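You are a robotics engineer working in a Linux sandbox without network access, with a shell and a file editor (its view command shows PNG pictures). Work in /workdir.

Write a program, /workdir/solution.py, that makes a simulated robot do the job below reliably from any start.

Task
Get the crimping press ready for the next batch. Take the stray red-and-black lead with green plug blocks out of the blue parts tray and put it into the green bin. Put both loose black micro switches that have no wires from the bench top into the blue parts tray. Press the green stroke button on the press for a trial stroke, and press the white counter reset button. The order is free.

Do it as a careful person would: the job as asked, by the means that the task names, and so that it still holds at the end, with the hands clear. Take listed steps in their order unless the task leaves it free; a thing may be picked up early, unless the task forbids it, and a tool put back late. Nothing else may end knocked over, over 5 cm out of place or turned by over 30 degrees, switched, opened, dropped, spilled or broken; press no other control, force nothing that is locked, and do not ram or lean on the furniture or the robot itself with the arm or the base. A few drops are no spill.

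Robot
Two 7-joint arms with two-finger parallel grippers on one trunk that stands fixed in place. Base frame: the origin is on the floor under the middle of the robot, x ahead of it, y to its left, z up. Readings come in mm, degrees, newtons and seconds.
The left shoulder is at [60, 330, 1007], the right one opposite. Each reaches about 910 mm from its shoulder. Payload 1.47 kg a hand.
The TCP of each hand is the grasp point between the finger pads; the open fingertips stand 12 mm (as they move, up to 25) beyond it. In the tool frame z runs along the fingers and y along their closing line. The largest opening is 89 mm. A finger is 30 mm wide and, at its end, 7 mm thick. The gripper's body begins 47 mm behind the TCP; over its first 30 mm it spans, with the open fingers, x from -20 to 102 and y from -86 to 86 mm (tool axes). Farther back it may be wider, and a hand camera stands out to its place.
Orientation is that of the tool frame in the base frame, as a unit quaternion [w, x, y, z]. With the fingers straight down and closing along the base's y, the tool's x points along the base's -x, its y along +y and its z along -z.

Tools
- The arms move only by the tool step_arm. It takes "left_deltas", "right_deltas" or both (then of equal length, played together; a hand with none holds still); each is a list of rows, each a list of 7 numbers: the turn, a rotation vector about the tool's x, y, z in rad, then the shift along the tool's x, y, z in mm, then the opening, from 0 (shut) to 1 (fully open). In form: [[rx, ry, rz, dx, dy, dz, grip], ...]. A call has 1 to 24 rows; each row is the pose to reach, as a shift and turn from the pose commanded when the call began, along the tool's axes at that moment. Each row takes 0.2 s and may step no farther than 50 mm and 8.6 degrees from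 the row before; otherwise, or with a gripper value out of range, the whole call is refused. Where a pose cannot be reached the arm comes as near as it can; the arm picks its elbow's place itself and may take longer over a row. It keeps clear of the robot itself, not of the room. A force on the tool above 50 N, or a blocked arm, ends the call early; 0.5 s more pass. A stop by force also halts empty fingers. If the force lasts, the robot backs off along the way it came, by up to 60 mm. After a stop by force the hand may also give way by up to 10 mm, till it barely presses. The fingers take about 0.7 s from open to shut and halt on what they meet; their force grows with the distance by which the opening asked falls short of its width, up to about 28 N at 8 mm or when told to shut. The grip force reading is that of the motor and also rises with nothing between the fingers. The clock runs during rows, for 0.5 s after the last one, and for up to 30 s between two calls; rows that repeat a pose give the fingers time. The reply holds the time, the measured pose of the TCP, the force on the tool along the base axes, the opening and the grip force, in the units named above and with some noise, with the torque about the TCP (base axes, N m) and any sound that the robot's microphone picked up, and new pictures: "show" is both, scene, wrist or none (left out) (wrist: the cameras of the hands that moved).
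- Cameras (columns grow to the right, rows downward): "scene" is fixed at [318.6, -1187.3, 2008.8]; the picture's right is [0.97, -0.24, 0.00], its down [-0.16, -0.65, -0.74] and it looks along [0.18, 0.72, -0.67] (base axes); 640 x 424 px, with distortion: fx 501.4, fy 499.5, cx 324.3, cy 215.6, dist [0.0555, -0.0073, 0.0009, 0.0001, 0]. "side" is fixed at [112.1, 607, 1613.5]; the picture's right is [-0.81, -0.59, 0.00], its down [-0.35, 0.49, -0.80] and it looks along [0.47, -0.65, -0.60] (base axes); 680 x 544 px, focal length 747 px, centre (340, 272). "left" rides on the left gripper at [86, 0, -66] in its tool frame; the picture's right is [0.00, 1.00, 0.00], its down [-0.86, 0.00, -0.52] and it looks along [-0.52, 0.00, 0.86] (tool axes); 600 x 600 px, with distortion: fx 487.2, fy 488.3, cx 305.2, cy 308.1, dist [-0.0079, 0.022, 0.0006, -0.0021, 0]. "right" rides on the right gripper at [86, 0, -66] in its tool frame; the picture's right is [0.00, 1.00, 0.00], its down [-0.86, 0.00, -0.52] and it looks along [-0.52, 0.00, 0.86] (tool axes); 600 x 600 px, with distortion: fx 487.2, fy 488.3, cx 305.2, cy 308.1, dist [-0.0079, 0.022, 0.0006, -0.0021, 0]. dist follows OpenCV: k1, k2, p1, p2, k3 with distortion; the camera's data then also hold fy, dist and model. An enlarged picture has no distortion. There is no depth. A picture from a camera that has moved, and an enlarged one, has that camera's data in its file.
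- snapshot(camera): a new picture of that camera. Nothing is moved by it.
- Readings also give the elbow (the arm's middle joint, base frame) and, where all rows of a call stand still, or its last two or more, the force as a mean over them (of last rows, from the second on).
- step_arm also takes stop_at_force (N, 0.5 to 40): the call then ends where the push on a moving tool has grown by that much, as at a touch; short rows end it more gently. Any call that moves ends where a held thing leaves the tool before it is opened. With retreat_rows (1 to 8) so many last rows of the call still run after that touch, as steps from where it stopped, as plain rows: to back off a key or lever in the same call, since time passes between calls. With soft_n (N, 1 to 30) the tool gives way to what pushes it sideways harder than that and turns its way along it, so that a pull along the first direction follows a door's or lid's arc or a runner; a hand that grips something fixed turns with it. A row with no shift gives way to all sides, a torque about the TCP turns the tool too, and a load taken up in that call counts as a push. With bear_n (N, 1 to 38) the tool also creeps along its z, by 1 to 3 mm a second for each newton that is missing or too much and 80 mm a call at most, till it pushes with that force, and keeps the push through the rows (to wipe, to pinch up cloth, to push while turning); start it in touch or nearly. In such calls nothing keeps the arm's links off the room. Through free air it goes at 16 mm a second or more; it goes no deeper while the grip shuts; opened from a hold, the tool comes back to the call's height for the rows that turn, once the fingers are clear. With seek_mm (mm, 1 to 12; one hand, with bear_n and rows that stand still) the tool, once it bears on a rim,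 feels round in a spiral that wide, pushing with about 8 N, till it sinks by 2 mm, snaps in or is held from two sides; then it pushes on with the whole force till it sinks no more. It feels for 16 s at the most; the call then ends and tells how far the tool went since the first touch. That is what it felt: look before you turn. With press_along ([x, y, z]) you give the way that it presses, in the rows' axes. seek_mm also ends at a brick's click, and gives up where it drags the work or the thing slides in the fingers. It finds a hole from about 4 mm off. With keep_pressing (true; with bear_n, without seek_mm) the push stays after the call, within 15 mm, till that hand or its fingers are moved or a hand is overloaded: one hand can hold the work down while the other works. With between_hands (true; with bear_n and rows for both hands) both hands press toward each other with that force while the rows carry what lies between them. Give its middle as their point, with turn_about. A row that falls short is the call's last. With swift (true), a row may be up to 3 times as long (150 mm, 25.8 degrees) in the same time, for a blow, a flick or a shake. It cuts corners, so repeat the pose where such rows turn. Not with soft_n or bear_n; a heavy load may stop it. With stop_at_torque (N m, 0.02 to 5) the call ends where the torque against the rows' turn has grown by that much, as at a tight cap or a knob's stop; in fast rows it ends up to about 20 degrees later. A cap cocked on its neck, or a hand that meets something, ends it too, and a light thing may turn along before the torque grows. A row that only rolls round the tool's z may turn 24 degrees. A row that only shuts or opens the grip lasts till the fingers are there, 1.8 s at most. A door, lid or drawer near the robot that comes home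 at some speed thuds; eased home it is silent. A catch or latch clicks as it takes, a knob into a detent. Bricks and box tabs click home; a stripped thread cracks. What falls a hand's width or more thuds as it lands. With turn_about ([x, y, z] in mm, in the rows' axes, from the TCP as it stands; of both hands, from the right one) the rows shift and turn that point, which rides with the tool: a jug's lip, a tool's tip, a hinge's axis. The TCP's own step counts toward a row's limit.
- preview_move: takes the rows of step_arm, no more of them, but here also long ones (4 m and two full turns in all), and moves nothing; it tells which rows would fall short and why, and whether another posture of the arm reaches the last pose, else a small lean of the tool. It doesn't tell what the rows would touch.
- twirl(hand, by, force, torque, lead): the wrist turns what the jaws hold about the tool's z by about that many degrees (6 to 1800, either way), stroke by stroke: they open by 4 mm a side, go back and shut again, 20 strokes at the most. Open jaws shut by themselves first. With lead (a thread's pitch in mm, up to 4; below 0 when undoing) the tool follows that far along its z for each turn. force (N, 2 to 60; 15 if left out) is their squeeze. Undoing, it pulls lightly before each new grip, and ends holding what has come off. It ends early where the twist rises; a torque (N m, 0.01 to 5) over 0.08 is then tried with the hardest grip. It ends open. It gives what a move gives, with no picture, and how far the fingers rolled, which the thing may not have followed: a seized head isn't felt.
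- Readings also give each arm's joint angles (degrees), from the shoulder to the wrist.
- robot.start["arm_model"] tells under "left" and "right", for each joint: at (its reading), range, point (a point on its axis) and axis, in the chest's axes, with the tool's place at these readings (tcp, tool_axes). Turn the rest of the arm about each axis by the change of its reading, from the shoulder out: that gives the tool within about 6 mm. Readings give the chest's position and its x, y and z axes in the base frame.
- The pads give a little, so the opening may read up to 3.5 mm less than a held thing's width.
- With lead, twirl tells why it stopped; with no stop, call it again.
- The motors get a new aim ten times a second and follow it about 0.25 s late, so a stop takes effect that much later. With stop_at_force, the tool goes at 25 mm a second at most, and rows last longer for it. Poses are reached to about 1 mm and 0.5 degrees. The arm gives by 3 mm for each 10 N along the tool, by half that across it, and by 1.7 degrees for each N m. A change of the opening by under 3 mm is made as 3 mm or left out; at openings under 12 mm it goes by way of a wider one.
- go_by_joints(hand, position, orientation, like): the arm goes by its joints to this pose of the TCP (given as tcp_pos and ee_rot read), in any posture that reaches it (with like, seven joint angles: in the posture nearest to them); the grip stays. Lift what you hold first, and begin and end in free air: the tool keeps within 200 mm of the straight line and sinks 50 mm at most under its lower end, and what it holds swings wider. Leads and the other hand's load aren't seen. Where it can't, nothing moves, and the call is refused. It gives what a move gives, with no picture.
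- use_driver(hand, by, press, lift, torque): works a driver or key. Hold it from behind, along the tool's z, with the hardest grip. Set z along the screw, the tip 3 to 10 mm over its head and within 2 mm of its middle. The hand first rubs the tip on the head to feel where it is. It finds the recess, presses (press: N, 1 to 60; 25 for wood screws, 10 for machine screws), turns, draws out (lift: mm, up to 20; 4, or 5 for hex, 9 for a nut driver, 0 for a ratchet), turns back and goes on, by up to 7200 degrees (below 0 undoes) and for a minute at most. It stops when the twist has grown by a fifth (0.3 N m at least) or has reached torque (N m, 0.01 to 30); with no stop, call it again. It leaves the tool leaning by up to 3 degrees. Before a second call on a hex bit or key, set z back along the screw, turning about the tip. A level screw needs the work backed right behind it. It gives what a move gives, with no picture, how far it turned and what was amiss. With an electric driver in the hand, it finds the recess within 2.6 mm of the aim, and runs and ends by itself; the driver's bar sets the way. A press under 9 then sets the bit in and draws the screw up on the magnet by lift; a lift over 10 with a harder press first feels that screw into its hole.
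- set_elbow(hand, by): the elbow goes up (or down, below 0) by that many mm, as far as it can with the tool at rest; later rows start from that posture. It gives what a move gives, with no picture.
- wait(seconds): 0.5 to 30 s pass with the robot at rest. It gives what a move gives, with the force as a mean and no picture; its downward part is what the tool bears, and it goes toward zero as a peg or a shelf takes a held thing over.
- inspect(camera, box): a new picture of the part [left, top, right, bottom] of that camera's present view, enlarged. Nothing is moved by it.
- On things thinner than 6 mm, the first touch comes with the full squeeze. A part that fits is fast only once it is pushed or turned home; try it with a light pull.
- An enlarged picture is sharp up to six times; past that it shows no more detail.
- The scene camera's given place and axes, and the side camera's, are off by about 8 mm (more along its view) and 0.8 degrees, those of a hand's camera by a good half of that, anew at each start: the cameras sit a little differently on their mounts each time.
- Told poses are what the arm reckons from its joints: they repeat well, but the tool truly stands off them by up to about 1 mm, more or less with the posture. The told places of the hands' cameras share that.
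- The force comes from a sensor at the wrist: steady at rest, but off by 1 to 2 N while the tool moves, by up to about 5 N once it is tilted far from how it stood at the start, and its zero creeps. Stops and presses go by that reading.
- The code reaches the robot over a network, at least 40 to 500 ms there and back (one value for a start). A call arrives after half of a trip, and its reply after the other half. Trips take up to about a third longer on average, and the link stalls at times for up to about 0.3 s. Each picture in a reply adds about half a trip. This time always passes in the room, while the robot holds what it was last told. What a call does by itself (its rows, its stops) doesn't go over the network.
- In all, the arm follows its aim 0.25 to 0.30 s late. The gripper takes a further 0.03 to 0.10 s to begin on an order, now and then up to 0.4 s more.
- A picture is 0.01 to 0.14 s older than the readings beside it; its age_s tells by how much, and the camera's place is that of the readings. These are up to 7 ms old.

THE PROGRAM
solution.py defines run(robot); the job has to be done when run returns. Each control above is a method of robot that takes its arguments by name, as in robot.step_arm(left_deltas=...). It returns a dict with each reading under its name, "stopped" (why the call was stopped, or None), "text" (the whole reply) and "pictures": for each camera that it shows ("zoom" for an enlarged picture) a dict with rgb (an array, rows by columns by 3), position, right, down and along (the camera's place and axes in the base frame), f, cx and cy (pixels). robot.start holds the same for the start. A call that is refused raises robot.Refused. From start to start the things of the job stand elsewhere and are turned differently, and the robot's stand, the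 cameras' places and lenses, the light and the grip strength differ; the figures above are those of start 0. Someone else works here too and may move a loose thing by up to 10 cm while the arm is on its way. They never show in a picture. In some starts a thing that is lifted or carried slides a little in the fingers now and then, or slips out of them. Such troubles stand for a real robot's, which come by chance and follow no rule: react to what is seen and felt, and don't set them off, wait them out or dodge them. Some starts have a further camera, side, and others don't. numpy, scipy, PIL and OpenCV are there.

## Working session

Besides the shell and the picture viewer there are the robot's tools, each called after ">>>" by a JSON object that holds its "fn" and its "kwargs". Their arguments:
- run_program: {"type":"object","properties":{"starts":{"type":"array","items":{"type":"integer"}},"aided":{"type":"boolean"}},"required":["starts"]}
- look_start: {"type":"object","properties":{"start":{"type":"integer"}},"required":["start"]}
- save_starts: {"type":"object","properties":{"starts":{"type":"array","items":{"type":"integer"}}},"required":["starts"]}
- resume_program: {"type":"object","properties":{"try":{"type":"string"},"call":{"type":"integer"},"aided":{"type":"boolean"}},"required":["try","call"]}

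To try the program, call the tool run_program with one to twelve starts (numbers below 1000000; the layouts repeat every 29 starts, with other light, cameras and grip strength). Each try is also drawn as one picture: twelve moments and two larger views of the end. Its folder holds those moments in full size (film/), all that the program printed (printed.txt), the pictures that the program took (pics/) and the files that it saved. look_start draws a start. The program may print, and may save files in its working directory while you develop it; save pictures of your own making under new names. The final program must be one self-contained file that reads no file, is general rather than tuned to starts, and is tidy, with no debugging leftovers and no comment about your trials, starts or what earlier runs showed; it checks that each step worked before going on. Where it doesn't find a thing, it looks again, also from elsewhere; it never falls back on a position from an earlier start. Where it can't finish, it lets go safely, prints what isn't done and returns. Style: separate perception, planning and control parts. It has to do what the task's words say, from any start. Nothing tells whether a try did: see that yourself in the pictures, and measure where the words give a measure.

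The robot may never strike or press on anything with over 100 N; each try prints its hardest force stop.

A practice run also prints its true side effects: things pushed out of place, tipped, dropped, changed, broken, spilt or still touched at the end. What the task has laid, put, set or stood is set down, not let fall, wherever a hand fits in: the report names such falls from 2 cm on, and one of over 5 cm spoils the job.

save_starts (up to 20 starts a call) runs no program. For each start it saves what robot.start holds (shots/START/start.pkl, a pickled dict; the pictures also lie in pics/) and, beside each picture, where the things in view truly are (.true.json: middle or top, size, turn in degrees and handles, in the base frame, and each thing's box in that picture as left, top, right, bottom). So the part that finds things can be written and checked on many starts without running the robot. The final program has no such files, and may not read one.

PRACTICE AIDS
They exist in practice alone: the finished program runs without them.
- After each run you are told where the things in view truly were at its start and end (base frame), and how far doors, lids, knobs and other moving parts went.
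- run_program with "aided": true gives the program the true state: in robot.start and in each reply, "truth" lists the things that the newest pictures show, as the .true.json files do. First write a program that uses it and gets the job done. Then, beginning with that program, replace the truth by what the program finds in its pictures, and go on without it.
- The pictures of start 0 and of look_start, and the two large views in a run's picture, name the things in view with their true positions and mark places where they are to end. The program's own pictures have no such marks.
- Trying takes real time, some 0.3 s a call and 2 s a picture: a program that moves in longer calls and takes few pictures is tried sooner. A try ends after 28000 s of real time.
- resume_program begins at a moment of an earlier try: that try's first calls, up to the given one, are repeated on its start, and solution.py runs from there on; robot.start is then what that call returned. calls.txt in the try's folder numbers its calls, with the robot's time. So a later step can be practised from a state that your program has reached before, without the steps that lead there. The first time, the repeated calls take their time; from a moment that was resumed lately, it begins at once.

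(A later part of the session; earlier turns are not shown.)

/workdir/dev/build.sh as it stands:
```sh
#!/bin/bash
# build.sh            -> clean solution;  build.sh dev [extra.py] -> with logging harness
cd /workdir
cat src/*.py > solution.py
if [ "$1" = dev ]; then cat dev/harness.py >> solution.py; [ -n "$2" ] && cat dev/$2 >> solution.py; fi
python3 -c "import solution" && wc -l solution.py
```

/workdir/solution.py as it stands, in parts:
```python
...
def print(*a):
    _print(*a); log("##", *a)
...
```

View /workdir/view/a.png

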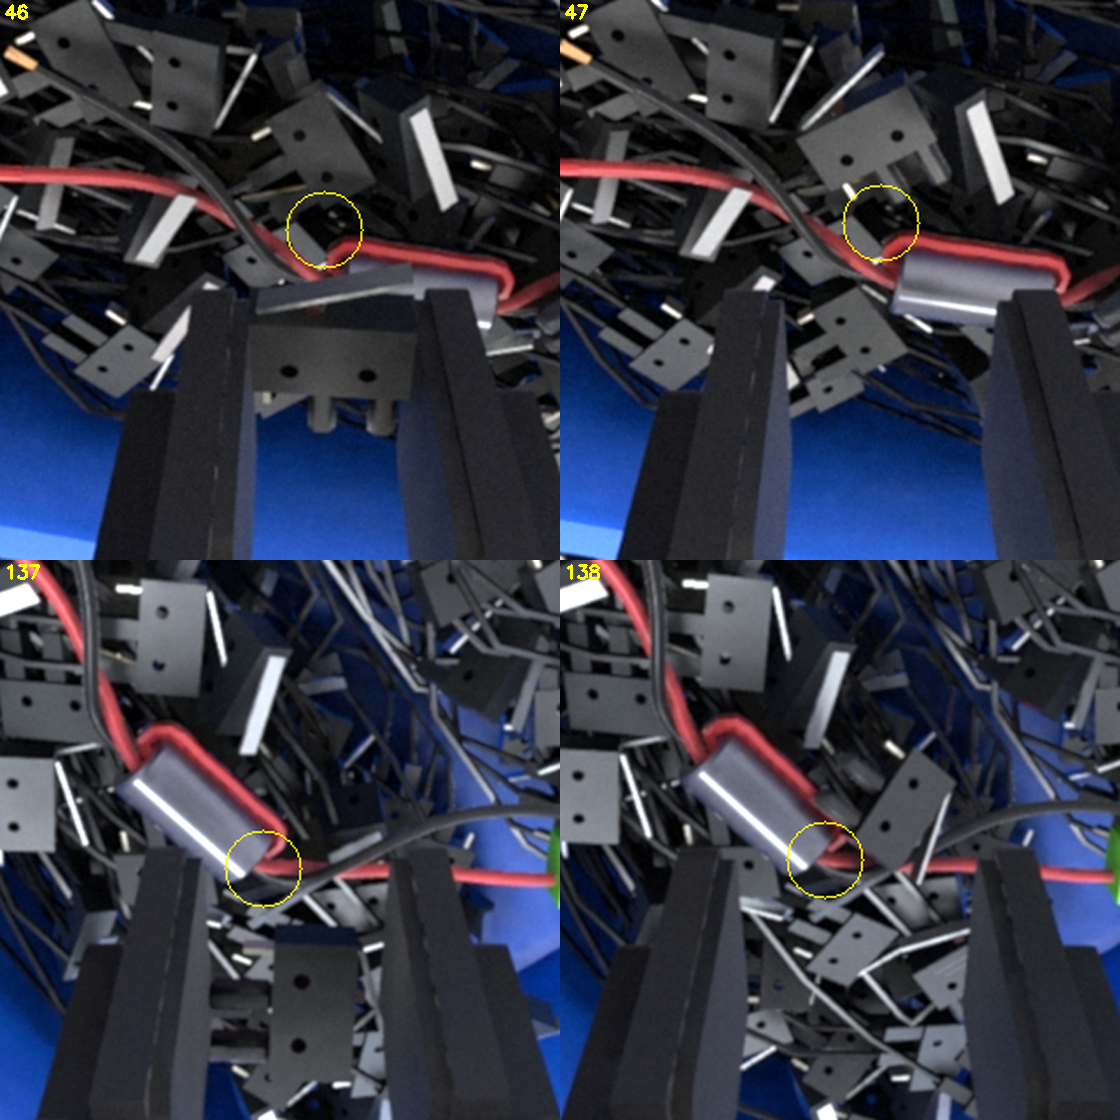

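```bash
cd /workdir; dev/build.sh; awk 'length>120' solution.py | wc -l; python - <<'EOF'
import ast,re,collections
src=open('/workdir/solution.py').read(); t=ast.parse(src)
names=set()
for n in ast.walk(t):
    if isinstance(n,(ast.FunctionDef,ast.ClassDef)): names.add(n.name)
    if isinstance(n,ast.Name) and isinstance(n.ctx,ast.Store): names.add(n.id)
    if isinstance(n,ast.alias): names.add((n.asname or n.name).split('.')[0])
c=collections.Counter(re.findall(r'\w+',src)); print([n for n in names if c[n]<2])
print(re.findall(r'open\(|pickle|truth|print\(.*',src))
EOF
diff backup/021/solution.py solution.py
```

```text
1908 solution.py
0
['run']
['print(f"{name}: {setback}")', 'print("The lead has come to lie in the bin.")', 'print("A switch left the hand over the tray and was not found on the bench: it is taken to be in.")', 'print(f"Not done: {name} ({reason})")', 'print("The press is ready.")']
196a197
> BARE_TERMINAL = (-7.8, -8.0, 0.0)
201c202
<     ((-7.8, -8.0, 0.0), (4.1, 0.9, 3.5), 0.0, 255),
---
>     (BARE_TERMINAL, (4.1, 0.9, 3.5), 0.0, 255),
203c204,206
< SWITCH_RESTS = [turned([angle, 0.0, 0.0]) for angle in rad([0, 180, 90, -90])]
---
> # It rests on either face, or on edge: on either end, on a corner and a sleeve, or on the lever.
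> FLAT_RESTS = [turned([angle, 0.0, 0.0]) for angle in rad([0, 180])]
> EDGE_RESTS = [turned([rad(90), 0.0, 0.0]) @ turned_about_z(angle) for angle in rad([0, 180, 41, -73])]
669a673,675
> FAINT_WIRING, PLAIN_WIRING = 0.35, 0.65
> SMALL_TURNS = [turned_about_z(yaw) for yaw in rad(np.arange(-8, 9, 2))]
> LEANS = [turned(tilt * heading(way)) for tilt in rad([12, 24]) for way in rad(np.arange(0, 360, 45))]
736a743
>     is_new: bool = False             # it has come to its place since the first survey
739c746
<     def stands_on_end(self):
---
>     def stands_on_edge(self):
742a750,754
>     def yaw(self):
>         """Of a level line along the two faces by which it is best held."""
>         return yaw_of(np.cross(UP, self.axes[:, 2 if self.stands_on_edge else 1]))
> 
>     @property
744c756,757
<         return self.wiring < 0.35
---
>         """One that has fallen may have other wires running under its sleeves."""
>         return self.wiring < (PLAIN_WIRING if self.is_new else FAINT_WIRING)
748,749c761,767
<         """Behind the raised sleeves of one that stands on end, other wires may pass for its own."""
<         return self.likeness > 0.44 and (self.is_bare or self.stands_on_end)
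---
>         """From one side, shadows or wires behind raised sleeves may pass for wires of its own."""
>         return self.likeness > 0.44 and (self.wiring < PLAIN_WIRING or self.stands_on_edge or self.is_new)
> 
>     @property
>     def leeway(self):
>         """How far apart two views may place it. One that has fallen may lie higher, on others."""
>         return 11.0 if self.is_new else 6.0
752,753c770,773
<         turn = Rotation.from_matrix(self.axes.T @ other.axes).magnitude()
<         return turn < rad(12) and np.linalg.norm(self.centre - other.centre) < 6
---
>         """One view tells the yaw better than the lean."""
>         turn = Rotation.from_matrix(self.axes @ other.axes.T).as_rotvec()
>         return (abs(turn[2]) < rad(12) and np.linalg.norm(turn) < rad(30)
>                 and np.linalg.norm(self.centre - other.centre) < other.leeway)
761c781,782
<     """Whether agreeing sightings from different sides are enough to show that a switch has no wires."""
---
>     """Whether agreeing sightings from different sides are enough to show that a switch has no wires.
>     On edge, its sleeves show clear from few sides, and other things pass more easily for it."""
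763c784
<     return bare >= 2 or (bare == 1 and len(sightings) >= 3)
---
>     return bare >= 1 and len(sightings) >= 3 if sightings[0].stands_on_edge else bare >= 2
767c788,789
<     return np.abs(axes[2]) @ SWITCH_BODY / 2
---
>     return max(np.abs(axes[2] @ turned_about_z(yaw)) @ size / 2 - axes[2] @ middle
>                for middle, size, yaw, _ in SWITCH_PARTS if middle is not BARE_TERMINAL)
800c822
< def refined(view, switch, level, reach):
---
> def refined(view, switch, level, reach, turns=SMALL_TURNS):
802,803c824,826
<     turns = [turned_about_z(yaw) @ switch.axes for yaw in rad(np.arange(-8, 9, 2))]
<     return max(match_switches(view, at_height(switch.centre, level), reach, turns), key=lambda match: match.likeness)
---
>     poses = [turn @ switch.axes for turn in turns]
>     return max(match_switches(view, at_height(switch.centre, level), reach, poses), key=lambda match: match.likeness)
> 
804a828,834
> def exact_match(view, rough, level):
>     """A rough match refined. A switch that lies on a face may lean on a wire or on another switch."""
>     plain = refined(view, rough, level, reach=2.0)
>     if plain.stands_on_edge:
>         return plain
>     leaning = refined(view, refined(view, plain, level, reach=4.0, turns=LEANS), level, reach=2.0)
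>     return leaning if leaning.likeness > plain.likeness + 0.06 else plain
806c836,837
< def switches_near(view, spot, reach, rests=SWITCH_RESTS):
---
> 
> def switches_near(view, spot, reach, rests=FLAT_RESTS + EDGE_RESTS):
812c843
<             switch = refined(view, rough, spot[2], reach=2.0)
---
>             switch = exact_match(view, rough, spot[2])
825a857,863
> def has_arrived(switch, level, earlier, later):
>     """Whether the views of a survey show a switch much more plainly than those of an earlier one."""
>     before, now = (max(refined(view, switch, level, reach=4.0, turns=[np.eye(3)]).likeness for view in views)
>                    for views in (earlier, later))
>     return bool(now > before + 0.2)
> 
> 
862c900
<         for other in switches_near(view, at_height(switch.centre, level), 38, SWITCH_RESTS[:2]):
---
>         for other in switches_near(view, at_height(switch.centre, level), 38, FLAT_RESTS):
1194,1195c1232,1233
<     lever_yaw, points, options = yaw_of(switch.axes[:, 0]), switch.points, []
<     crowding = 0.2 if switch.stands_on_end else 1.0      # on end, it rises above the clutter
---
>     points, options = switch.points, []
>     crowding = 0.2 if switch.stands_on_edge else 1.0      # on edge, it rises above the clutter
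1197c1235
<         yaw = lever_yaw + turn
---
>         yaw = switch.yaw + turn
1496a1535
>         self.first_views = []        # of the first survey
1563c1602
<         self.views, self.spots = views, None
---
>         self.views, self.spots, self.first_views = views, None, self.first_views or views
1754,1756c1793,1795
<     def _candidate_at(self, view, spot, reach):
<         """The plainest switch around a spot that may be loose, and its enlarged picture, or None."""
<         close = self.cell.bench_view(self.arm.zoom(view, spot, 62))
---
>     def _candidates_at(self, view, spot, reach):
>         """The switches around a spot that may be loose, the likeliest first, each with its enlarged picture."""
>         close, found = self.cell.bench_view(self.arm.zoom(view, spot, 62)), []
1757a1797
>             switch.is_new = has_arrived(switch, self.cell.level, self.first_views, self.views)
1760,1761c1800,1801
<                 return switch, close
<         return None
---
>                 found.append((switch, close))
>         return sorted(found, key=lambda sighting: -(sighting[0].is_new + sighting[0].is_bare))
1770,1771c1810,1811
<             again = self._candidate_at(view, spot, 5)
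<             if again is None or not again[0].agrees_with(switch):
---
>             again = [seen for seen in self._candidates_at(view, spot, switch.leeway) if seen[0].agrees_with(switch)]
>             if not again:
1773c1813
<             found.append(again)
---
>             found.append(again[0])
1788,1789c1828
<             candidate = view and self._candidate_at(view, spot, 20)
<             if candidate:
---
>             for candidate in self._candidates_at(view, spot, 20) if view else []:
```

```bash
cd /workdir; python - <<'EOF'
f='src/50_switches.py'; s=open(f).read()
a='''    return bare >= 1 and len(sightings) >= 3 if sightings[0].stands_on_edge else bare >= 2
'''
assert a in s
open(f,'w').write(s.replace(a,'''    if sightings[0].stands_on_edge:
        return bare >= 1 and len(sightings) >= 3
    return bare >= 2
'''))
EOF
dev/build.sh; mkdir -p backup/030; cp src/*.py solution.py backup/030/; md5sum solution.py
```

```text
1910 solution.py
185238428466cd4495e00c87bcd17694  solution.py
```

>>> {"fn": "run_program", "kwargs": {"starts": [233,206,237,209,240,212,246,213,253,215,254,216]}}

```text
start 233: the program ran to its end; ended at 319 s after 157 calls; force stops 0; side effects: none; picture: runs/030_start233/film.png
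truly, at the start (base frame, mm): ferrite of the front lead middle [720.0, -19.0, 822.0], turned -67.0 degrees; parts bin middle [528.0, -431.0, 812.0], turned -10.0 degrees; spare micro switch middle [528.0, -50.0, 753.0], turned 50.0 degrees; parts tray middle [754.0, 11.0, 790.0], turned -78.0 degrees; spare micro switch middle [529.0, -223.0, 753.0], turned -105.0 degrees; stroke button middle [610.0, 248.0, 1128.0], slid to -0.0 (shut 0.0, open 4.0); counter reset button middle [610.0, 298.0, 1128.0], slid to -0.0 (shut 0.0, open 4.0); press power switch middle [606.0, 349.0, 1128.0], turned to 90.0 degrees (shut 0.0, open 90.0); terminal reel middle [569.0, 350.0, 1500.0], turned to 0.0 degrees (shut -190.0, open 360.0)
truly, at the end (base frame, mm): ferrite of the front lead middle [533.0, -421.0, 761.0], turned -112.0 degrees; parts bin middle [528.0, -431.0, 812.0], turned -10.0 degrees; spare micro switch middle [728.0, -22.0, 818.0], turned 50.0 degrees; parts tray middle [754.0, 11.0, 790.0], turned -78.0 degrees; spare micro switch middle [711.0, -79.0, 818.0], turned -104.0 degrees; stroke button middle [610.0, 248.0, 1128.0], slid to -0.0 (shut 0.0, open 4.0); counter reset button middle [610.0, 298.0, 1128.0], slid to -0.0 (shut 0.0, open 4.0); press power switch middle [606.0, 349.0, 1128.0], turned to 90.0 degrees (shut 0.0, open 90.0); terminal reel middle [569.0, 350.0, 1500.0], turned to 0.0 degrees (shut -190.0, open 360.0); red wire middle [553.0, -383.0, 758.0]; black wire middle [556.0, -389.0, 759.0]; press ram middle [619.0, 287.0, 944.0], slid to 0.0 (shut 0.0, open 30.0)
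truly, parts that move: stroke button slides from 0 (shut) to 4 (open) mm: -0 at the start, -0 to 4 on the way, -0 at the end; counter reset button slides from 0 (shut) to 4 (open) mm: -0 at the start, -0 to 4 on the way, -0 at the end; press power switch turns from 0 (shut) to 90 (open) degrees: 90 at the start, 90 to 90 on the way, 90 at the end; terminal reel turns from -190 (shut) to 360 (open) degrees: 0 at the start, 0 to 0 on the way, 0 at the end; press ram slides from 0 (shut) to 30 (open) mm: 0 at the start, 0 to 0 on the way, 0 at the end; sixteenth switch lever turns from 0 (shut) to 16 (open) degrees: -0 at the start, -0 to -0 on the way, -0 at the end; spent carrier strip turns from -25 (shut) to 40 (open) degrees: -23.7 at the start, -23.7 to -23.7 on the way, -23.7 at the end; ninth switch lever turns from 0 (shut) to 16 (open) degrees: -0 at the start, -0 to -0 on the way, -0 at the end
The press is ready.

start 206: the program ran to its end; ended at 353 s after 158 calls; force stops 0; side effects: none; picture: runs/030_start206/film.png
truly, at the start (base frame, mm): ferrite of the front lead middle [720.0, -19.0, 822.0], turned -66.0 degrees; parts bin middle [513.0, -557.0, 812.0], turned -162.0 degrees; spare micro switch middle [602.0, -340.0, 753.0], turned -93.0 degrees; parts tray middle [754.0, 11.0, 790.0], turned -78.0 degrees; spare micro switch middle [552.0, -335.0, 753.0], turned 147.0 degrees; stroke button middle [610.0, 248.0, 1128.0], slid to -0.0 (shut 0.0, open 4.0); press power switch middle [606.0, 349.0, 1128.0], turned to 90.0 degrees (shut 0.0, open 90.0); terminal reel middle [569.0, 350.0, 1500.0], turned to 0.0 degrees (shut -190.0, open 360.0); press ram middle [619.0, 287.0, 944.0], slid to 0.0 (shut 0.0, open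 30.0)
truly, at the end (base frame, mm): ferrite of the front lead middle [512.0, -560.0, 761.0], turned 97.0 degrees; parts bin middle [513.0, -557.0, 812.0], turned -162.0 degrees; spare micro switch middle [730.0, -24.0, 818.0], turned -92.0 degrees; parts tray middle [754.0, 11.0, 790.0], turned -78.0 degrees; spare micro switch middle [713.0, -82.0, 818.0], turned 148.0 degrees; stroke button middle [610.0, 248.0, 1128.0], slid to -0.0 (shut 0.0, open 4.0); counter reset button middle [610.0, 298.0, 1128.0], slid to -0.0 (shut 0.0, open 4.0); press power switch middle [606.0, 349.0, 1128.0], turned to 90.0 degrees (shut 0.0, open 90.0); terminal reel middle [569.0, 350.0, 1500.0], turned to 0.0 degrees (shut -190.0, open 360.0); plug block middle [441.0, -486.0, 761.0], turned 118.0 degrees; plug block middle [459.0, -496.0, 758.0], turned 144.0 degrees; press ram middle [619.0, 287.0, 944.0], slid to 0.0 (shut 0.0, open 30.0)
truly, parts that move: stroke button slides from 0 (shut) to 4 (open) mm: -0 at the start, -0 to 4 on the way, -0 at the end; press power switch turns from 0 (shut) to 90 (open) degrees: 90 at the start, 90 to 90 on the way, 90 at the end; terminal reel turns from -190 (shut) to 360 (open) degrees: 0 at the start, 0 to 0 on the way, 0 at the end; press ram slides from 0 (shut) to 30 (open) mm: 0 at the start, 0 to 0.3 on the way, 0 at the end; counter reset button slides from 0 (shut) to 4 (open) mm: -0 at the start, -0 to 4 on the way, -0 at the end; sixteenth switch lever turns from 0 (shut) to 16 (open) degrees: -0 at the start, -0 to -0 on the way, -0 at the end; spent carrier strip turns from -25 (shut) to 40 (open) degrees: -23.7 at the start, -23.7 to -23.7 on the way, -23.7 at the end; ninth switch lever turns from 0 (shut) to 16 (open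) degrees: -0 at the start, -0 to -0 on the way, -0 at the end
The press is ready.

start 237: the program ran to its end; ended at 401 s after 194 calls; force stops 0; side effects: none; picture: runs/030_start237/film.png
truly, at the start (base frame, mm): ferrite of the front lead middle [719.0, 130.0, 822.0], turned -72.0 degrees; parts bin middle [536.0, -391.0, 812.0], turned -29.0 degrees; spare micro switch middle [450.0, 176.0, 753.0], turned 90.0 degrees; parts tray middle [753.0, 159.0, 790.0], turned -78.0 degrees; spare micro switch middle [537.0, -194.0, 753.0], turned 135.0 degrees; stroke button middle [610.0, 398.0, 1128.0], slid to -0.0 (shut 0.0, open 4.0); press power switch middle [606.0, 499.0, 1128.0], turned to 90.0 degrees (shut 0.0, open 90.0)
truly, at the end (base frame, mm): ferrite of the front lead middle [543.0, -388.0, 761.0], turned -131.0 degrees; parts bin middle [536.0, -391.0, 812.0], turned -28.0 degrees; spare micro switch middle [723.0, 150.0, 818.0], turned 91.0 degrees; parts tray middle [753.0, 159.0, 790.0], turned -78.0 degrees; spare micro switch middle [743.0, 42.0, 818.0], turned 138.0 degrees; stroke button middle [610.0, 398.0, 1128.0], slid to -0.0 (shut 0.0, open 4.0); counter reset button middle [610.0, 448.0, 1128.0], slid to -0.0 (shut 0.0, open 4.0); press power switch middle [606.0, 499.0, 1128.0], turned to 90.0 degrees (shut 0.0, open 90.0); terminal reel middle [569.0, 500.0, 1500.0], turned to 0.0 degrees (shut -190.0, open 360.0); press ram middle [619.0, 437.0, 944.0], slid to 0.0 (shut 0.0, open 30.0); red wire middle [528.0, -429.0, 758.0]
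truly, parts that move: stroke button slides from 0 (shut) to 4 (open) mm: -0 at the start, -0 to 4 on the way, -0 at the end; press power switch turns from 0 (shut) to 90 (open) degrees: 90 at the start, 90 to 90 on the way, 90 at the end; press ram slides from 0 (shut) to 30 (open) mm: 0 at the start, 0 to 0 on the way, 0 at the end; sixteenth switch lever turns from 0 (shut) to 16 (open) degrees: -0 at the start, -0 to -0 on the way, -0 at the end; ninth switch lever turns from 0 (shut) to 16 (open) degrees: -0 at the start, -0 to -0 on the way, -0 at the end; counter reset button slides from 0 (shut) to 4 (open) mm: -0 at the start, -0 to 4 on the way, -0 at the end; terminal reel turns from -190 (shut) to 360 (open) degrees: 0 at the start, 0 to 0 on the way, 0 at the end; spent carrier strip turns from -25 (shut) to 40 (open) degrees: -23.7 at the start, -23.7 to -23.7 on the way, -23.7 at the end
The press is ready.

start 209: the program ran to its end; ended at 342 s after 156 calls; force stops 0; side effects: none; picture: runs/030_start209/film.png
truly, at the start (base frame, mm): ferrite of the front lead middle [679.0, -121.0, 822.0], turned -72.0 degrees; parts bin middle [484.0, -512.0, 812.0], turned 77.0 degrees; spare micro switch middle [388.0, -218.0, 753.0], turned 46.0 degrees; parts tray middle [705.0, -89.0, 790.0], turned -78.0 degrees; spare micro switch middle [370.0, -266.0, 753.0], turned 48.0 degrees; stroke button middle [560.0, 148.0, 1128.0], slid to -0.0 (shut 0.0, open 4.0); counter reset button middle [560.0, 198.0, 1128.0], slid to -0.0 (shut 0.0, open 4.0); press power switch middle [556.0, 249.0, 1128.0], turned to 90.0 degrees (shut 0.0, open 90.0); terminal reel middle [519.0, 250.0, 1500.0], turned to 0.0 degrees (shut -190.0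, open 360.0); press ram middle [569.0, 187.0, 944.0], slid to 0.0 (shut 0.0, open 30.0)
truly, at the end (base frame, mm): ferrite of the front lead middle [493.0, -516.0, 761.0], turned 156.0 degrees; parts bin middle [484.0, -512.0, 812.0], turned 77.0 degrees; spare micro switch middle [685.0, -153.0, 818.0], turned 46.0 degrees; parts tray middle [705.0, -89.0, 790.0], turned -78.0 degrees; spare micro switch middle [675.0, -98.0, 818.0], turned 48.0 degrees; stroke button middle [560.0, 148.0, 1128.0], slid to -0.0 (shut 0.0, open 4.0); counter reset button middle [560.0, 198.0, 1128.0], slid to -0.0 (shut 0.0, open 4.0); press power switch middle [556.0, 249.0, 1128.0], turned to 90.0 degrees (shut 0.0, open 90.0); terminal reel middle [519.0, 250.0, 1500.0], turned to 0.0 degrees (shut -190.0, open 360.0); tenth switch lever middle [406.0, -177.0, 753.0], turned to -0.0 degrees (shut 0.0, open 16.0); micro switch middle [468.0, -206.0, 753.0], turned -60.0 degrees; micro switch middle [407.0, -163.0, 755.0], turned -92.0 degrees; plug block middle [411.0, -529.0, 758.0], turned -157.0 degrees; red wire middle [450.0, -514.0, 758.0]
truly, parts that move: stroke button slides from 0 (shut) to 4 (open) mm: -0 at the start, -0 to 4 on the way, -0 at the end; counter reset button slides from 0 (shut) to 4 (open) mm: -0 at the start, -0 to 4 on the way, -0 at the end; press power switch turns from 0 (shut) to 90 (open) degrees: 90 at the start, 90 to 90 on the way, 90 at the end; terminal reel turns from -190 (shut) to 360 (open) degrees: 0 at the start, 0 to 0 on the way, 0 at the end; press ram slides from 0 (shut) to 30 (open) mm: 0 at the start, 0 to 0 on the way, 0 at the end; spent carrier strip turns from -25 (shut) to 40 (open) degrees: -23.7 at the start, -23.7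 to -23.7 on the way, -23.7 at the end; ninth switch lever turns from 0 (shut) to 16 (open) degrees: -0 at the start, -0 to -0 on the way, -0 at the end; seventh switch lever turns from 0 (shut) to 16 (open) degrees: -0 at the start, -0 to -0 on the way, -0 at the end
The press is ready.

start 240: the program ran to its end; ended at 1800 s after 705 calls; force stops 0; side effects: none; picture: runs/030_start240/film.png
truly, at the start (base frame, mm): ferrite of the front lead middle [677.0, -21.0, 822.0], turned -72.0 degrees; parts bin middle [452.0, -551.0, 812.0], turned -59.0 degrees; spare micro switch middle [425.0, -103.0, 753.0], turned -26.0 degrees; parts tray middle [705.0, 11.0, 790.0], turned -78.0 degrees; spare micro switch middle [436.0, 1.0, 758.0], turned -94.0 degrees; stroke button middle [560.0, 248.0, 1128.0], slid to -0.0 (shut 0.0, open 4.0); counter reset button middle [560.0, 298.0, 1128.0], slid to -0.0 (shut 0.0, open 4.0); press power switch middle [556.0, 349.0, 1128.0], turned to 90.0 degrees (shut 0.0, open 90.0); terminal reel middle [519.0, 350.0, 1500.0], turned to 0.0 degrees (shut -190.0, open 360.0); press ram middle [569.0, 287.0, 944.0], slid to 0.0 (shut 0.0, open 30.0)
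truly, at the end (base frame, mm): ferrite of the front lead middle [458.0, -551.0, 761.0], turned -160.0 degrees; parts bin middle [452.0, -551.0, 812.0], turned -59.0 degrees; spare micro switch middle [687.0, -49.0, 818.0], turned -26.0 degrees; parts tray middle [705.0, 11.0, 790.0], turned -78.0 degrees; spare micro switch middle [436.0, 1.0, 758.0], turned -94.0 degrees; stroke button middle [560.0, 248.0, 1128.0], slid to -0.0 (shut 0.0, open 4.0); counter reset button middle [560.0, 298.0, 1128.0], slid to -0.0 (shut 0.0, open 4.0); press power switch middle [556.0, 349.0, 1128.0], turned to 90.0 degrees (shut 0.0, open 90.0); terminal reel middle [519.0, 350.0, 1500.0], turned to 0.0 degrees (shut -190.0, open 360.0); press ram middle [569.0, 287.0, 944.0], slid to 0.0 (shut 0.0, open 30.0); check sheet middle [646.0, 465.0, 951.0], turned -92.0 degrees
truly, parts that move: stroke button slides from 0 (shut) to 4 (open) mm: -0 at the start, -0 to 4 on the way, -0 at the end; counter reset button slides from 0 (shut) to 4 (open) mm: -0 at the start, -0 to 4 on the way, -0 at the end; press power switch turns from 0 (shut) to 90 (open) degrees: 90 at the start, 90 to 90 on the way, 90 at the end; terminal reel turns from -190 (shut) to 360 (open) degrees: 0 at the start, 0 to 0 on the way, 0 at the end; press ram slides from 0 (shut) to 30 (open) mm: 0 at the start, 0 to 0 on the way, 0 at the end; sixteenth switch lever turns from 0 (shut) to 16 (open) degrees: -0 at the start, -0 to -0 on the way, -0 at the end; spent carrier strip turns from -25 (shut) to 40 (open) degrees: -23.7 at the start, -23.7 to -23.7 on the way, -23.7 at the end; ninth switch lever turns from 0 (shut) to 16 (open) degrees: -0 at the start, -0 to -0 on the way, -0 at the end
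switch: no loose switch was found
switch: no loose switch was found
switch: no loose switch was found
switch: no loose switch was found
switch: no loose switch was found
switch: no loose switch was found
switch: no loose switch was found
Not done: the second switch into the tray (gave up after 7 attempts)

start 212: the program ran to its end; ended at 402 s after 165 calls; force stops 0; side effects: none; picture: runs/030_start212/film.png
truly, at the start (base frame, mm): ferrite of the front lead middle [686.0, -62.0, 822.0], turned -74.0 degrees; parts bin middle [446.0, -437.0, 812.0], turned -90.0 degrees; spare micro switch middle [370.0, -163.0, 753.0], turned -79.0 degrees; parts tray middle [705.0, -39.0, 790.0], turned -78.0 degrees; spare micro switch middle [409.0, -302.0, 753.0], turned 103.0 degrees; stroke button middle [560.0, 198.0, 1128.0], slid to -0.0 (shut 0.0, open 4.0); counter reset button middle [560.0, 248.0, 1128.0], slid to -0.0 (shut 0.0, open 4.0); press power switch middle [556.0, 299.0, 1128.0], turned to 90.0 degrees (shut 0.0, open 90.0); terminal reel middle [519.0, 300.0, 1500.0], turned to 0.0 degrees (shut -190.0, open 360.0); press ram middle [569.0, 237.0, 944.0], slid to 0.0 (shut 0.0, open 30.0)
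truly, at the end (base frame, mm): ferrite of the front lead middle [449.0, -437.0, 761.0], turned 175.0 degrees; parts bin middle [446.0, -437.0, 812.0], turned -90.0 degrees; spare micro switch middle [688.0, -101.0, 818.0], turned -81.0 degrees; parts tray middle [705.0, -39.0, 790.0], turned -78.0 degrees; spare micro switch middle [680.0, -58.0, 818.0], turned 104.0 degrees; stroke button middle [560.0, 198.0, 1128.0], slid to -0.0 (shut 0.0, open 4.0); counter reset button middle [560.0, 248.0, 1128.0], slid to -0.0 (shut 0.0, open 4.0); press power switch middle [556.0, 299.0, 1128.0], turned to 90.0 degrees (shut 0.0, open 90.0); terminal reel middle [519.0, 300.0, 1500.0], turned to 0.0 degrees (shut -190.0, open 360.0); red wire middle [407.0, -448.0, 758.0]; black wire middle [404.0, -461.0, 758.0]; plug block middle [374.0, -475.0, 758.0], turned -139.0 degrees; plug block middle [361.0, -490.0, 761.0], turned -164.0 degrees; press ram middle [569.0, 237.0, 944.0], slid to 0.0 (shut 0.0, open 30.0); black wire middle [486.0, -451.0, 759.0]; red wire middle [491.0, -446.0, 758.0]
truly, parts that move: stroke button slides from 0 (shut) to 4 (open) mm: -0 at the start, -0 to 4 on the way, -0 at the end; counter reset button slides from 0 (shut) to 4 (open) mm: -0 at the start, -0 to 4 on the way, -0 at the end; press power switch turns from 0 (shut) to 90 (open) degrees: 90 at the start, 90 to 90 on the way, 90 at the end; terminal reel turns from -190 (shut) to 360 (open) degrees: 0 at the start, 0 to 0 on the way, 0 at the end; press ram slides from 0 (shut) to 30 (open) mm: 0 at the start, 0 to 0 on the way, 0 at the end; spent carrier strip turns from -25 (shut) to 40 (open) degrees: -23.7 at the start, -23.7 to -23.7 on the way, -23.7 at the end; ninth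 switch lever turns from 0 (shut) to 16 (open) degrees: -0 at the start, -0 to -0 on the way, -0 at the end; fourteenth switch lever turns from 0 (shut) to 16 (open) degrees: -0 at the start, -0 to -0 on the way, -0 at the end
The press is ready.

start 246: the program ran to its end; ended at 1769 s after 763 calls; force stops 0; side effects: none; picture: runs/030_start246/film.png
truly, at the start (base frame, mm): ferrite of the front lead middle [726.0, -68.0, 822.0], turned -70.0 degrees; parts bin middle [527.0, -433.0, 812.0], turned -31.0 degrees; spare micro switch middle [545.0, -259.0, 753.0], turned 16.0 degrees; parts tray middle [755.0, -39.0, 790.0], turned -78.0 degrees; spare micro switch middle [424.0, -93.0, 753.0], turned 26.0 degrees; stroke button middle [610.0, 198.0, 1128.0], slid to -0.0 (shut 0.0, open 4.0); counter reset button middle [610.0, 248.0, 1128.0], slid to -0.0 (shut 0.0, open 4.0); press power switch middle [606.0, 299.0, 1128.0], turned to 90.0 degrees (shut 0.0, open 90.0); terminal reel middle [569.0, 300.0, 1500.0], turned to 0.0 degrees (shut -190.0, open 360.0)
truly, at the end (base frame, mm): ferrite of the front lead middle [521.0, -443.0, 761.0], turned -121.0 degrees; parts bin middle [527.0, -433.0, 813.0], turned -31.0 degrees; spare micro switch middle [711.0, -126.0, 826.0], turned -90.0 degrees; parts tray middle [755.0, -39.0, 790.0], turned -78.0 degrees; spare micro switch middle [688.0, -25.0, 818.0], turned 26.0 degrees; stroke button middle [610.0, 198.0, 1128.0], slid to -0.0 (shut 0.0, open 4.0); counter reset button middle [610.0, 248.0, 1128.0], slid to -0.0 (shut 0.0, open 4.0); press power switch middle [606.0, 299.0, 1128.0], turned to 90.0 degrees (shut 0.0, open 90.0); terminal reel middle [569.0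, 300.0, 1500.0], turned to 0.0 degrees (shut -190.0, open 360.0)
truly, parts that move: stroke button slides from 0 (shut) to 4 (open) mm: -0 at the start, -0 to 4 on the way, -0 at the end; counter reset button slides from 0 (shut) to 4 (open) mm: -0 at the start, -0 to 4 on the way, -0 at the end; press power switch turns from 0 (shut) to 90 (open) degrees: 90 at the start, 90 to 90 on the way, 90 at the end; terminal reel turns from -190 (shut) to 360 (open) degrees: 0 at the start, 0 to 0 on the way, 0 at the end; press ram slides from 0 (shut) to 30 (open) mm: 0 at the start, 0 to 0 on the way, 0 at the end; sixteenth switch lever turns from 0 (shut) to 16 (open) degrees: -0 at the start, -0 to -0 on the way, -0 at the end; spent carrier strip turns from -25 (shut) to 40 (open) degrees: -23.7 at the start, -23.7 to -23.7 on the way, -23.7 at the end; ninth switch lever turns from 0 (shut) to 16 (open) degrees: -0 at the start, -0 to -0 on the way, -0 at the end
switch: the grasp missed
switch: no loose switch was found
switch: no loose switch was found
switch: it has moved
switch: no loose switch was found
switch: no loose switch was found
switch: it does not show where it was set down
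switch: no loose switch was found
Not done: the second switch into the tray (gave up after 7 attempts)

start 213: the program ran to its end; ended at 324 s after 162 calls; force stops 0; side effects: none; picture: runs/030_start213/film.png
truly, at the start (base frame, mm): ferrite of the front lead middle [722.0, -68.0, 822.0], turned -67.0 degrees; parts bin middle [509.0, -517.0, 812.0], turned 64.0 degrees; spare micro switch middle [596.0, -310.0, 753.0], turned 24.0 degrees; parts tray middle [755.0, -39.0, 790.0], turned -78.0 degrees; spare micro switch middle [446.0, -205.0, 753.0], turned 134.0 degrees; stroke button middle [610.0, 198.0, 1128.0], slid to -0.0 (shut 0.0, open 4.0); counter reset button middle [610.0, 248.0, 1128.0], slid to -0.0 (shut 0.0, open 4.0); terminal reel middle [569.0, 300.0, 1500.0], turned to 0.0 degrees (shut -190.0, open 360.0); press power switch middle [606.0, 299.0, 1128.0], turned to 90.0 degrees (shut 0.0, open 90.0)
truly, at the end (base frame, mm): ferrite of the front lead middle [497.0, -514.0, 761.0], turned -38.0 degrees; parts bin middle [509.0, -517.0, 812.0], turned 64.0 degrees; spare micro switch middle [771.0, -120.0, 818.0], turned 23.0 degrees; parts tray middle [755.0, -39.0, 790.0], turned -78.0 degrees; spare micro switch middle [715.0, -134.0, 818.0], turned 134.0 degrees; stroke button middle [610.0, 198.0, 1128.0], slid to -0.0 (shut 0.0, open 4.0); counter reset button middle [610.0, 248.0, 1128.0], slid to -0.0 (shut 0.0, open 4.0); press power switch middle [606.0, 299.0, 1128.0], turned to 90.0 degrees (shut 0.0, open 90.0); terminal reel middle [569.0, 300.0, 1500.0], turned to 0.0 degrees (shut -190.0, open 360.0); red wire end of the front lead middle [438.0, -460.0, 755.0], turned 151.0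 degrees; black wire end of the front lead middle [459.0, -449.0, 755.0], turned 120.0 degrees; black wire middle [474.0, -482.0, 759.0]; red wire middle [467.0, -484.0, 758.0]
truly, parts that move: stroke button slides from 0 (shut) to 4 (open) mm: -0 at the start, -0 to 4 on the way, -0 at the end; counter reset button slides from 0 (shut) to 4 (open) mm: -0 at the start, -0 to 4 on the way, -0 at the end; terminal reel turns from -190 (shut) to 360 (open) degrees: 0 at the start, 0 to 0 on the way, 0 at the end; press power switch turns from 0 (shut) to 90 (open) degrees: 90 at the start, 90 to 90 on the way, 90 at the end; press ram slides from 0 (shut) to 30 (open) mm: 0 at the start, 0 to 0 on the way, 0 at the end; sixteenth switch lever turns from 0 (shut) to 16 (open) degrees: -0 at the start, -0 to -0 on the way, -0 at the end; spent carrier strip turns from -25 (shut) to 40 (open) degrees: -23.7 at the start, -23.7 to -23.7 on the way, -23.7 at the end; ninth switch lever turns from 0 (shut) to 16 (open) degrees: -0 at the start, -0 to -0 on the way, -0 at the end
The press is ready.

start 253: the program ran to its end; ended at 411 s after 165 calls; force stops 0; side effects: none; picture: runs/030_start253/film.png
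truly, at the start (base frame, mm): ferrite of the front lead middle [721.0, -18.0, 822.0], turned -70.0 degrees; parts bin middle [536.0, -588.0, 812.0], turned -126.0 degrees; spare micro switch middle [675.0, -261.0, 753.0], turned 100.0 degrees; parts tray middle [755.0, 11.0, 790.0], turned -78.0 degrees; spare micro switch middle [425.0, -76.0, 753.0], turned -15.0 degrees; stroke button middle [610.0, 248.0, 1128.0], slid to -0.0 (shut 0.0, open 4.0); counter reset button middle [610.0, 298.0, 1128.0], slid to -0.0 (shut 0.0, open 4.0); press power switch middle [606.0, 349.0, 1128.0], turned to 90.0 degrees (shut 0.0, open 90.0); terminal reel middle [569.0, 350.0, 1500.0], turned to 0.0 degrees (shut -190.0, open 360.0); press ram middle [619.0, 287.0, 944.0], slid to 0.0 (shut 0.0, open 30.0)
truly, at the end (base frame, mm): ferrite of the front lead middle [540.0, -591.0, 761.0], turned 138.0 degrees; parts bin middle [536.0, -588.0, 812.0], turned -126.0 degrees; spare micro switch middle [743.0, -81.0, 818.0], turned 101.0 degrees; parts tray middle [755.0, 11.0, 790.0], turned -78.0 degrees; spare micro switch middle [741.0, -28.0, 818.0], turned -16.0 degrees; stroke button middle [610.0, 248.0, 1128.0], slid to -0.0 (shut 0.0, open 4.0); counter reset button middle [610.0, 298.0, 1128.0], slid to -0.0 (shut 0.0, open 4.0); press power switch middle [606.0, 349.0, 1128.0], turned to 90.0 degrees (shut 0.0, open 90.0); terminal reel middle [569.0, 350.0, 1500.0], turned to 0.0 degrees (shut -190.0, open 360.0); press ram middle [619.0, 287.0, 944.0], slid to 0.0 (shut 0.0, open 30.0)
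truly, parts that move: stroke button slides from 0 (shut) to 4 (open) mm: -0 at the start, -0 to 4 on the way, -0 at the end; counter reset button slides from 0 (shut) to 4 (open) mm: -0 at the start, -0 to 4 on the way, -0 at the end; press power switch turns from 0 (shut) to 90 (open) degrees: 90 at the start, 90 to 90 on the way, 90 at the end; terminal reel turns from -190 (shut) to 360 (open) degrees: 0 at the start, 0 to 0 on the way, 0 at the end; press ram slides from 0 (shut) to 30 (open) mm: 0 at the start, 0 to 0 on the way, 0 at the end; sixteenth switch lever turns from 0 (shut) to 16 (open) degrees: -0 at the start, -0 to -0 on the way, -0 at the end; spent carrier strip turns from -25 (shut) to 40 (open) degrees: -23.7 at the start, -23.7 to -23.7 on the way, -23.7 at the end; ninth switch lever turns from 0 (shut) to 16 (open) degrees: -0 at the start, -0 to -0 on the way, -0 at the end
The press is ready.

start 215: the program ran to its end; ended at 371 s after 169 calls; force stops 0; side effects: none; picture: runs/030_start215/film.png
truly, at the start (base frame, mm): ferrite of the front lead middle [672.0, -69.0, 822.0], turned -70.0 degrees; parts bin middle [529.0, -599.0, 812.0], turned -170.0 degrees; spare micro switch middle [478.0, -200.0, 753.0], turned -82.0 degrees; parts tray middle [704.0, -39.0, 790.0], turned -78.0 degrees; spare micro switch middle [620.0, -387.0, 753.0], turned -51.0 degrees; stroke button middle [560.0, 198.0, 1128.0], slid to -0.0 (shut 0.0, open 4.0); counter reset button middle [560.0, 248.0, 1128.0], slid to -0.0 (shut 0.0, open 4.0); press power switch middle [556.0, 299.0, 1128.0], turned to 90.0 degrees (shut 0.0, open 90.0); terminal reel middle [519.0, 300.0, 1500.0], turned to 0.0 degrees (shut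 -190.0, open 360.0); press ram middle [569.0, 237.0, 944.0], slid to 0.0 (shut 0.0, open 30.0)
truly, at the end (base frame, mm): ferrite of the front lead middle [528.0, -601.0, 761.0], turned 89.0 degrees; parts bin middle [529.0, -599.0, 812.0], turned -170.0 degrees; spare micro switch middle [682.0, -70.0, 818.0], turned -82.0 degrees; parts tray middle [704.0, -39.0, 790.0], turned -78.0 degrees; spare micro switch middle [692.0, -126.0, 818.0], turned -52.0 degrees; stroke button middle [560.0, 198.0, 1128.0], slid to -0.0 (shut 0.0, open 4.0); counter reset button middle [560.0, 248.0, 1128.0], slid to -0.0 (shut 0.0, open 4.0); press power switch middle [556.0, 299.0, 1128.0], turned to 90.0 degrees (shut 0.0, open 90.0); terminal reel middle [519.0, 300.0, 1500.0], turned to 0.0 degrees (shut -190.0, open 360.0); press ram middle [569.0, 237.0, 944.0], slid to 0.0 (shut 0.0, open 30.0); first switch lever middle [475.0, -168.0, 753.0], turned to -0.0 degrees (shut 0.0, open 16.0)
truly, parts that move: stroke button slides from 0 (shut) to 4 (open) mm: -0 at the start, -0 to 4 on the way, -0 at the end; counter reset button slides from 0 (shut) to 4 (open) mm: -0 at the start, -0 to 4 on the way, -0 at the end; press power switch turns from 0 (shut) to 90 (open) degrees: 90 at the start, 90 to 90 on the way, 90 at the end; terminal reel turns from -190 (shut) to 360 (open) degrees: 0 at the start, 0 to 0 on the way, 0 at the end; press ram slides from 0 (shut) to 30 (open) mm: 0 at the start, 0 to 0 on the way, 0 at the end; spent carrier strip turns from -25 (shut) to 40 (open) degrees: -23.7 at the start, -23.7 to -23.7 on the way, -23.7 at the end; ninth switch lever turns from 0 (shut) to 16 (open) degrees: -0 at the start, -0 to -0 on the way, -0 at the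 end; fourteenth switch lever turns from 0 (shut) to 16 (open) degrees: -0 at the start, -0 to -0 on the way, -0 at the end
The press is ready.

start 254: the program ran to its end; ended at 339 s after 161 calls; force stops 0; side effects: none; picture: runs/030_start254/film.png
truly, at the start (base frame, mm): ferrite of the front lead middle [737.0, -6.0, 822.0], turned -78.0 degrees; parts bin middle [545.0, -435.0, 812.0], turned -112.0 degrees; spare micro switch middle [492.0, -53.0, 753.0], turned -26.0 degrees; parts tray middle [755.0, 11.0, 790.0], turned -78.0 degrees; spare micro switch middle [428.0, -205.0, 753.0], turned 66.0 degrees; stroke button middle [610.0, 248.0, 1128.0], slid to -0.0 (shut 0.0, open 4.0); counter reset button middle [610.0, 298.0, 1128.0], slid to -0.0 (shut 0.0, open 4.0); press power switch middle [606.0, 349.0, 1128.0], turned to 90.0 degrees (shut 0.0, open 90.0); terminal reel middle [569.0, 350.0, 1500.0], turned to 0.0 degrees (shut -190.0, open 360.0); press ram middle [619.0, 287.0, 944.0], slid to 0.0 (shut 0.0, open 30.0)
truly, at the end (base frame, mm): ferrite of the front lead middle [548.0, -437.0, 761.0], turned 147.0 degrees; parts bin middle [545.0, -435.0, 812.0], turned -112.0 degrees; spare micro switch middle [726.0, -18.0, 818.0], turned -25.0 degrees; parts tray middle [755.0, 11.0, 790.0], turned -78.0 degrees; spare micro switch middle [713.0, -83.0, 818.0], turned 66.0 degrees; stroke button middle [610.0, 248.0, 1128.0], slid to -0.0 (shut 0.0, open 4.0); counter reset button middle [610.0, 298.0, 1128.0], slid to -0.0 (shut 0.0, open 4.0); press power switch middle [606.0, 349.0, 1128.0], turned to 90.0 degrees (shut 0.0, open 90.0); terminal reel middle [569.0, 350.0, 1500.0], turned to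 0.0 degrees (shut -190.0, open 360.0); plug block middle [446.0, -444.0, 761.0], turned 168.0 degrees; plug block middle [465.0, -437.0, 758.0], turned -165.0 degrees; black wire middle [497.0, -438.0, 758.0]; red wire middle [506.0, -428.0, 758.0]; press ram middle [619.0, 287.0, 944.0], slid to 0.0 (shut 0.0, open 30.0)
truly, parts that move: stroke button slides from 0 (shut) to 4 (open) mm: -0 at the start, -0 to 4 on the way, -0 at the end; counter reset button slides from 0 (shut) to 4 (open) mm: -0 at the start, -0 to 4 on the way, -0 at the end; press power switch turns from 0 (shut) to 90 (open) degrees: 90 at the start, 90 to 90 on the way, 90 at the end; terminal reel turns from -190 (shut) to 360 (open) degrees: 0 at the start, 0 to 0 on the way, 0 at the end; press ram slides from 0 (shut) to 30 (open) mm: 0 at the start, 0 to 0 on the way, 0 at the end; sixteenth switch lever turns from 0 (shut) to 16 (open) degrees: -0 at the start, -0 to -0 on the way, -0 at the end; spent carrier strip turns from -25 (shut) to 40 (open) degrees: -23.7 at the start, -23.7 to -23.7 on the way, -23.7 at the end; ninth switch lever turns from 0 (shut) to 16 (open) degrees: -0 at the start, -0 to -0 on the way, -0 at the end
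The press is ready.

start 216: the program ran to its end; ended at 350 s after 167 calls; force stops 0; side effects: none; picture: runs/030_start216/film.png
truly, at the start (base frame, mm): ferrite of the front lead middle [793.0, -113.0, 822.0], turned -76.0 degrees; parts bin middle [604.0, -660.0, 812.0], turned 8.0 degrees; spare micro switch middle [548.0, -469.0, 753.0], turned 167.0 degrees; parts tray middle [804.0, -89.0, 790.0], turned -79.0 degrees; spare micro switch middle [556.0, -396.0, 753.0], turned 64.0 degrees; stroke button middle [660.0, 148.0, 1128.0], slid to -0.0 (shut 0.0, open 4.0); counter reset button middle [660.0, 198.0, 1128.0], slid to -0.0 (shut 0.0, open 4.0); press power switch middle [656.0, 249.0, 1128.0], turned to 90.0 degrees (shut 0.0, open 90.0); terminal reel middle [619.0, 250.0, 1500.0], turned to 0.0 degrees (shut -190.0, open 360.0)
truly, at the end (base frame, mm): ferrite of the front lead middle [602.0, -664.0, 761.0], turned 86.0 degrees; parts bin middle [604.0, -660.0, 812.0], turned 8.0 degrees; spare micro switch middle [822.0, -168.0, 818.0], turned 168.0 degrees; parts tray middle [804.0, -89.0, 790.0], turned -79.0 degrees; spare micro switch middle [761.0, -182.0, 818.0], turned 64.0 degrees; stroke button middle [660.0, 148.0, 1128.0], slid to -0.0 (shut 0.0, open 4.0); counter reset button middle [660.0, 198.0, 1128.0], slid to -0.0 (shut 0.0, open 4.0); press power switch middle [656.0, 249.0, 1128.0], turned to 90.0 degrees (shut 0.0, open 90.0)
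truly, parts that move: stroke button slides from 0 (shut) to 4 (open) mm: -0 at the start, -0 to 4 on the way, -0 at the end; counter reset button slides from 0 (shut) to 4 (open) mm: -0 at the start, -0 to 4 on the way, -0 at the end; press power switch turns from 0 (shut) to 90 (open) degrees: 90 at the start, 90 to 90 on the way, 90 at the end; terminal reel turns from -190 (shut) to 360 (open) degrees: 0 at the start, 0 to 0 on the way, 0 at the end; press ram slides from 0 (shut) to 30 (open) mm: 0 at the start, 0 to 0 on the way, 0 at the end; spent carrier strip turns from -25 (shut) to 40 (open) degrees: -23.7 at the start, -23.7 to -23.7 on the way, -23.7 at the end; ninth switch lever turns from 0 (shut) to 16 (open) degrees: -0 at the start, -0 to -0 on the way, -0 at the end; fourteenth switch lever turns from 0 (shut) to 16 (open) degrees: -0 at the start, -0 to -0 on the way, -0 at the end
The press is ready.
```

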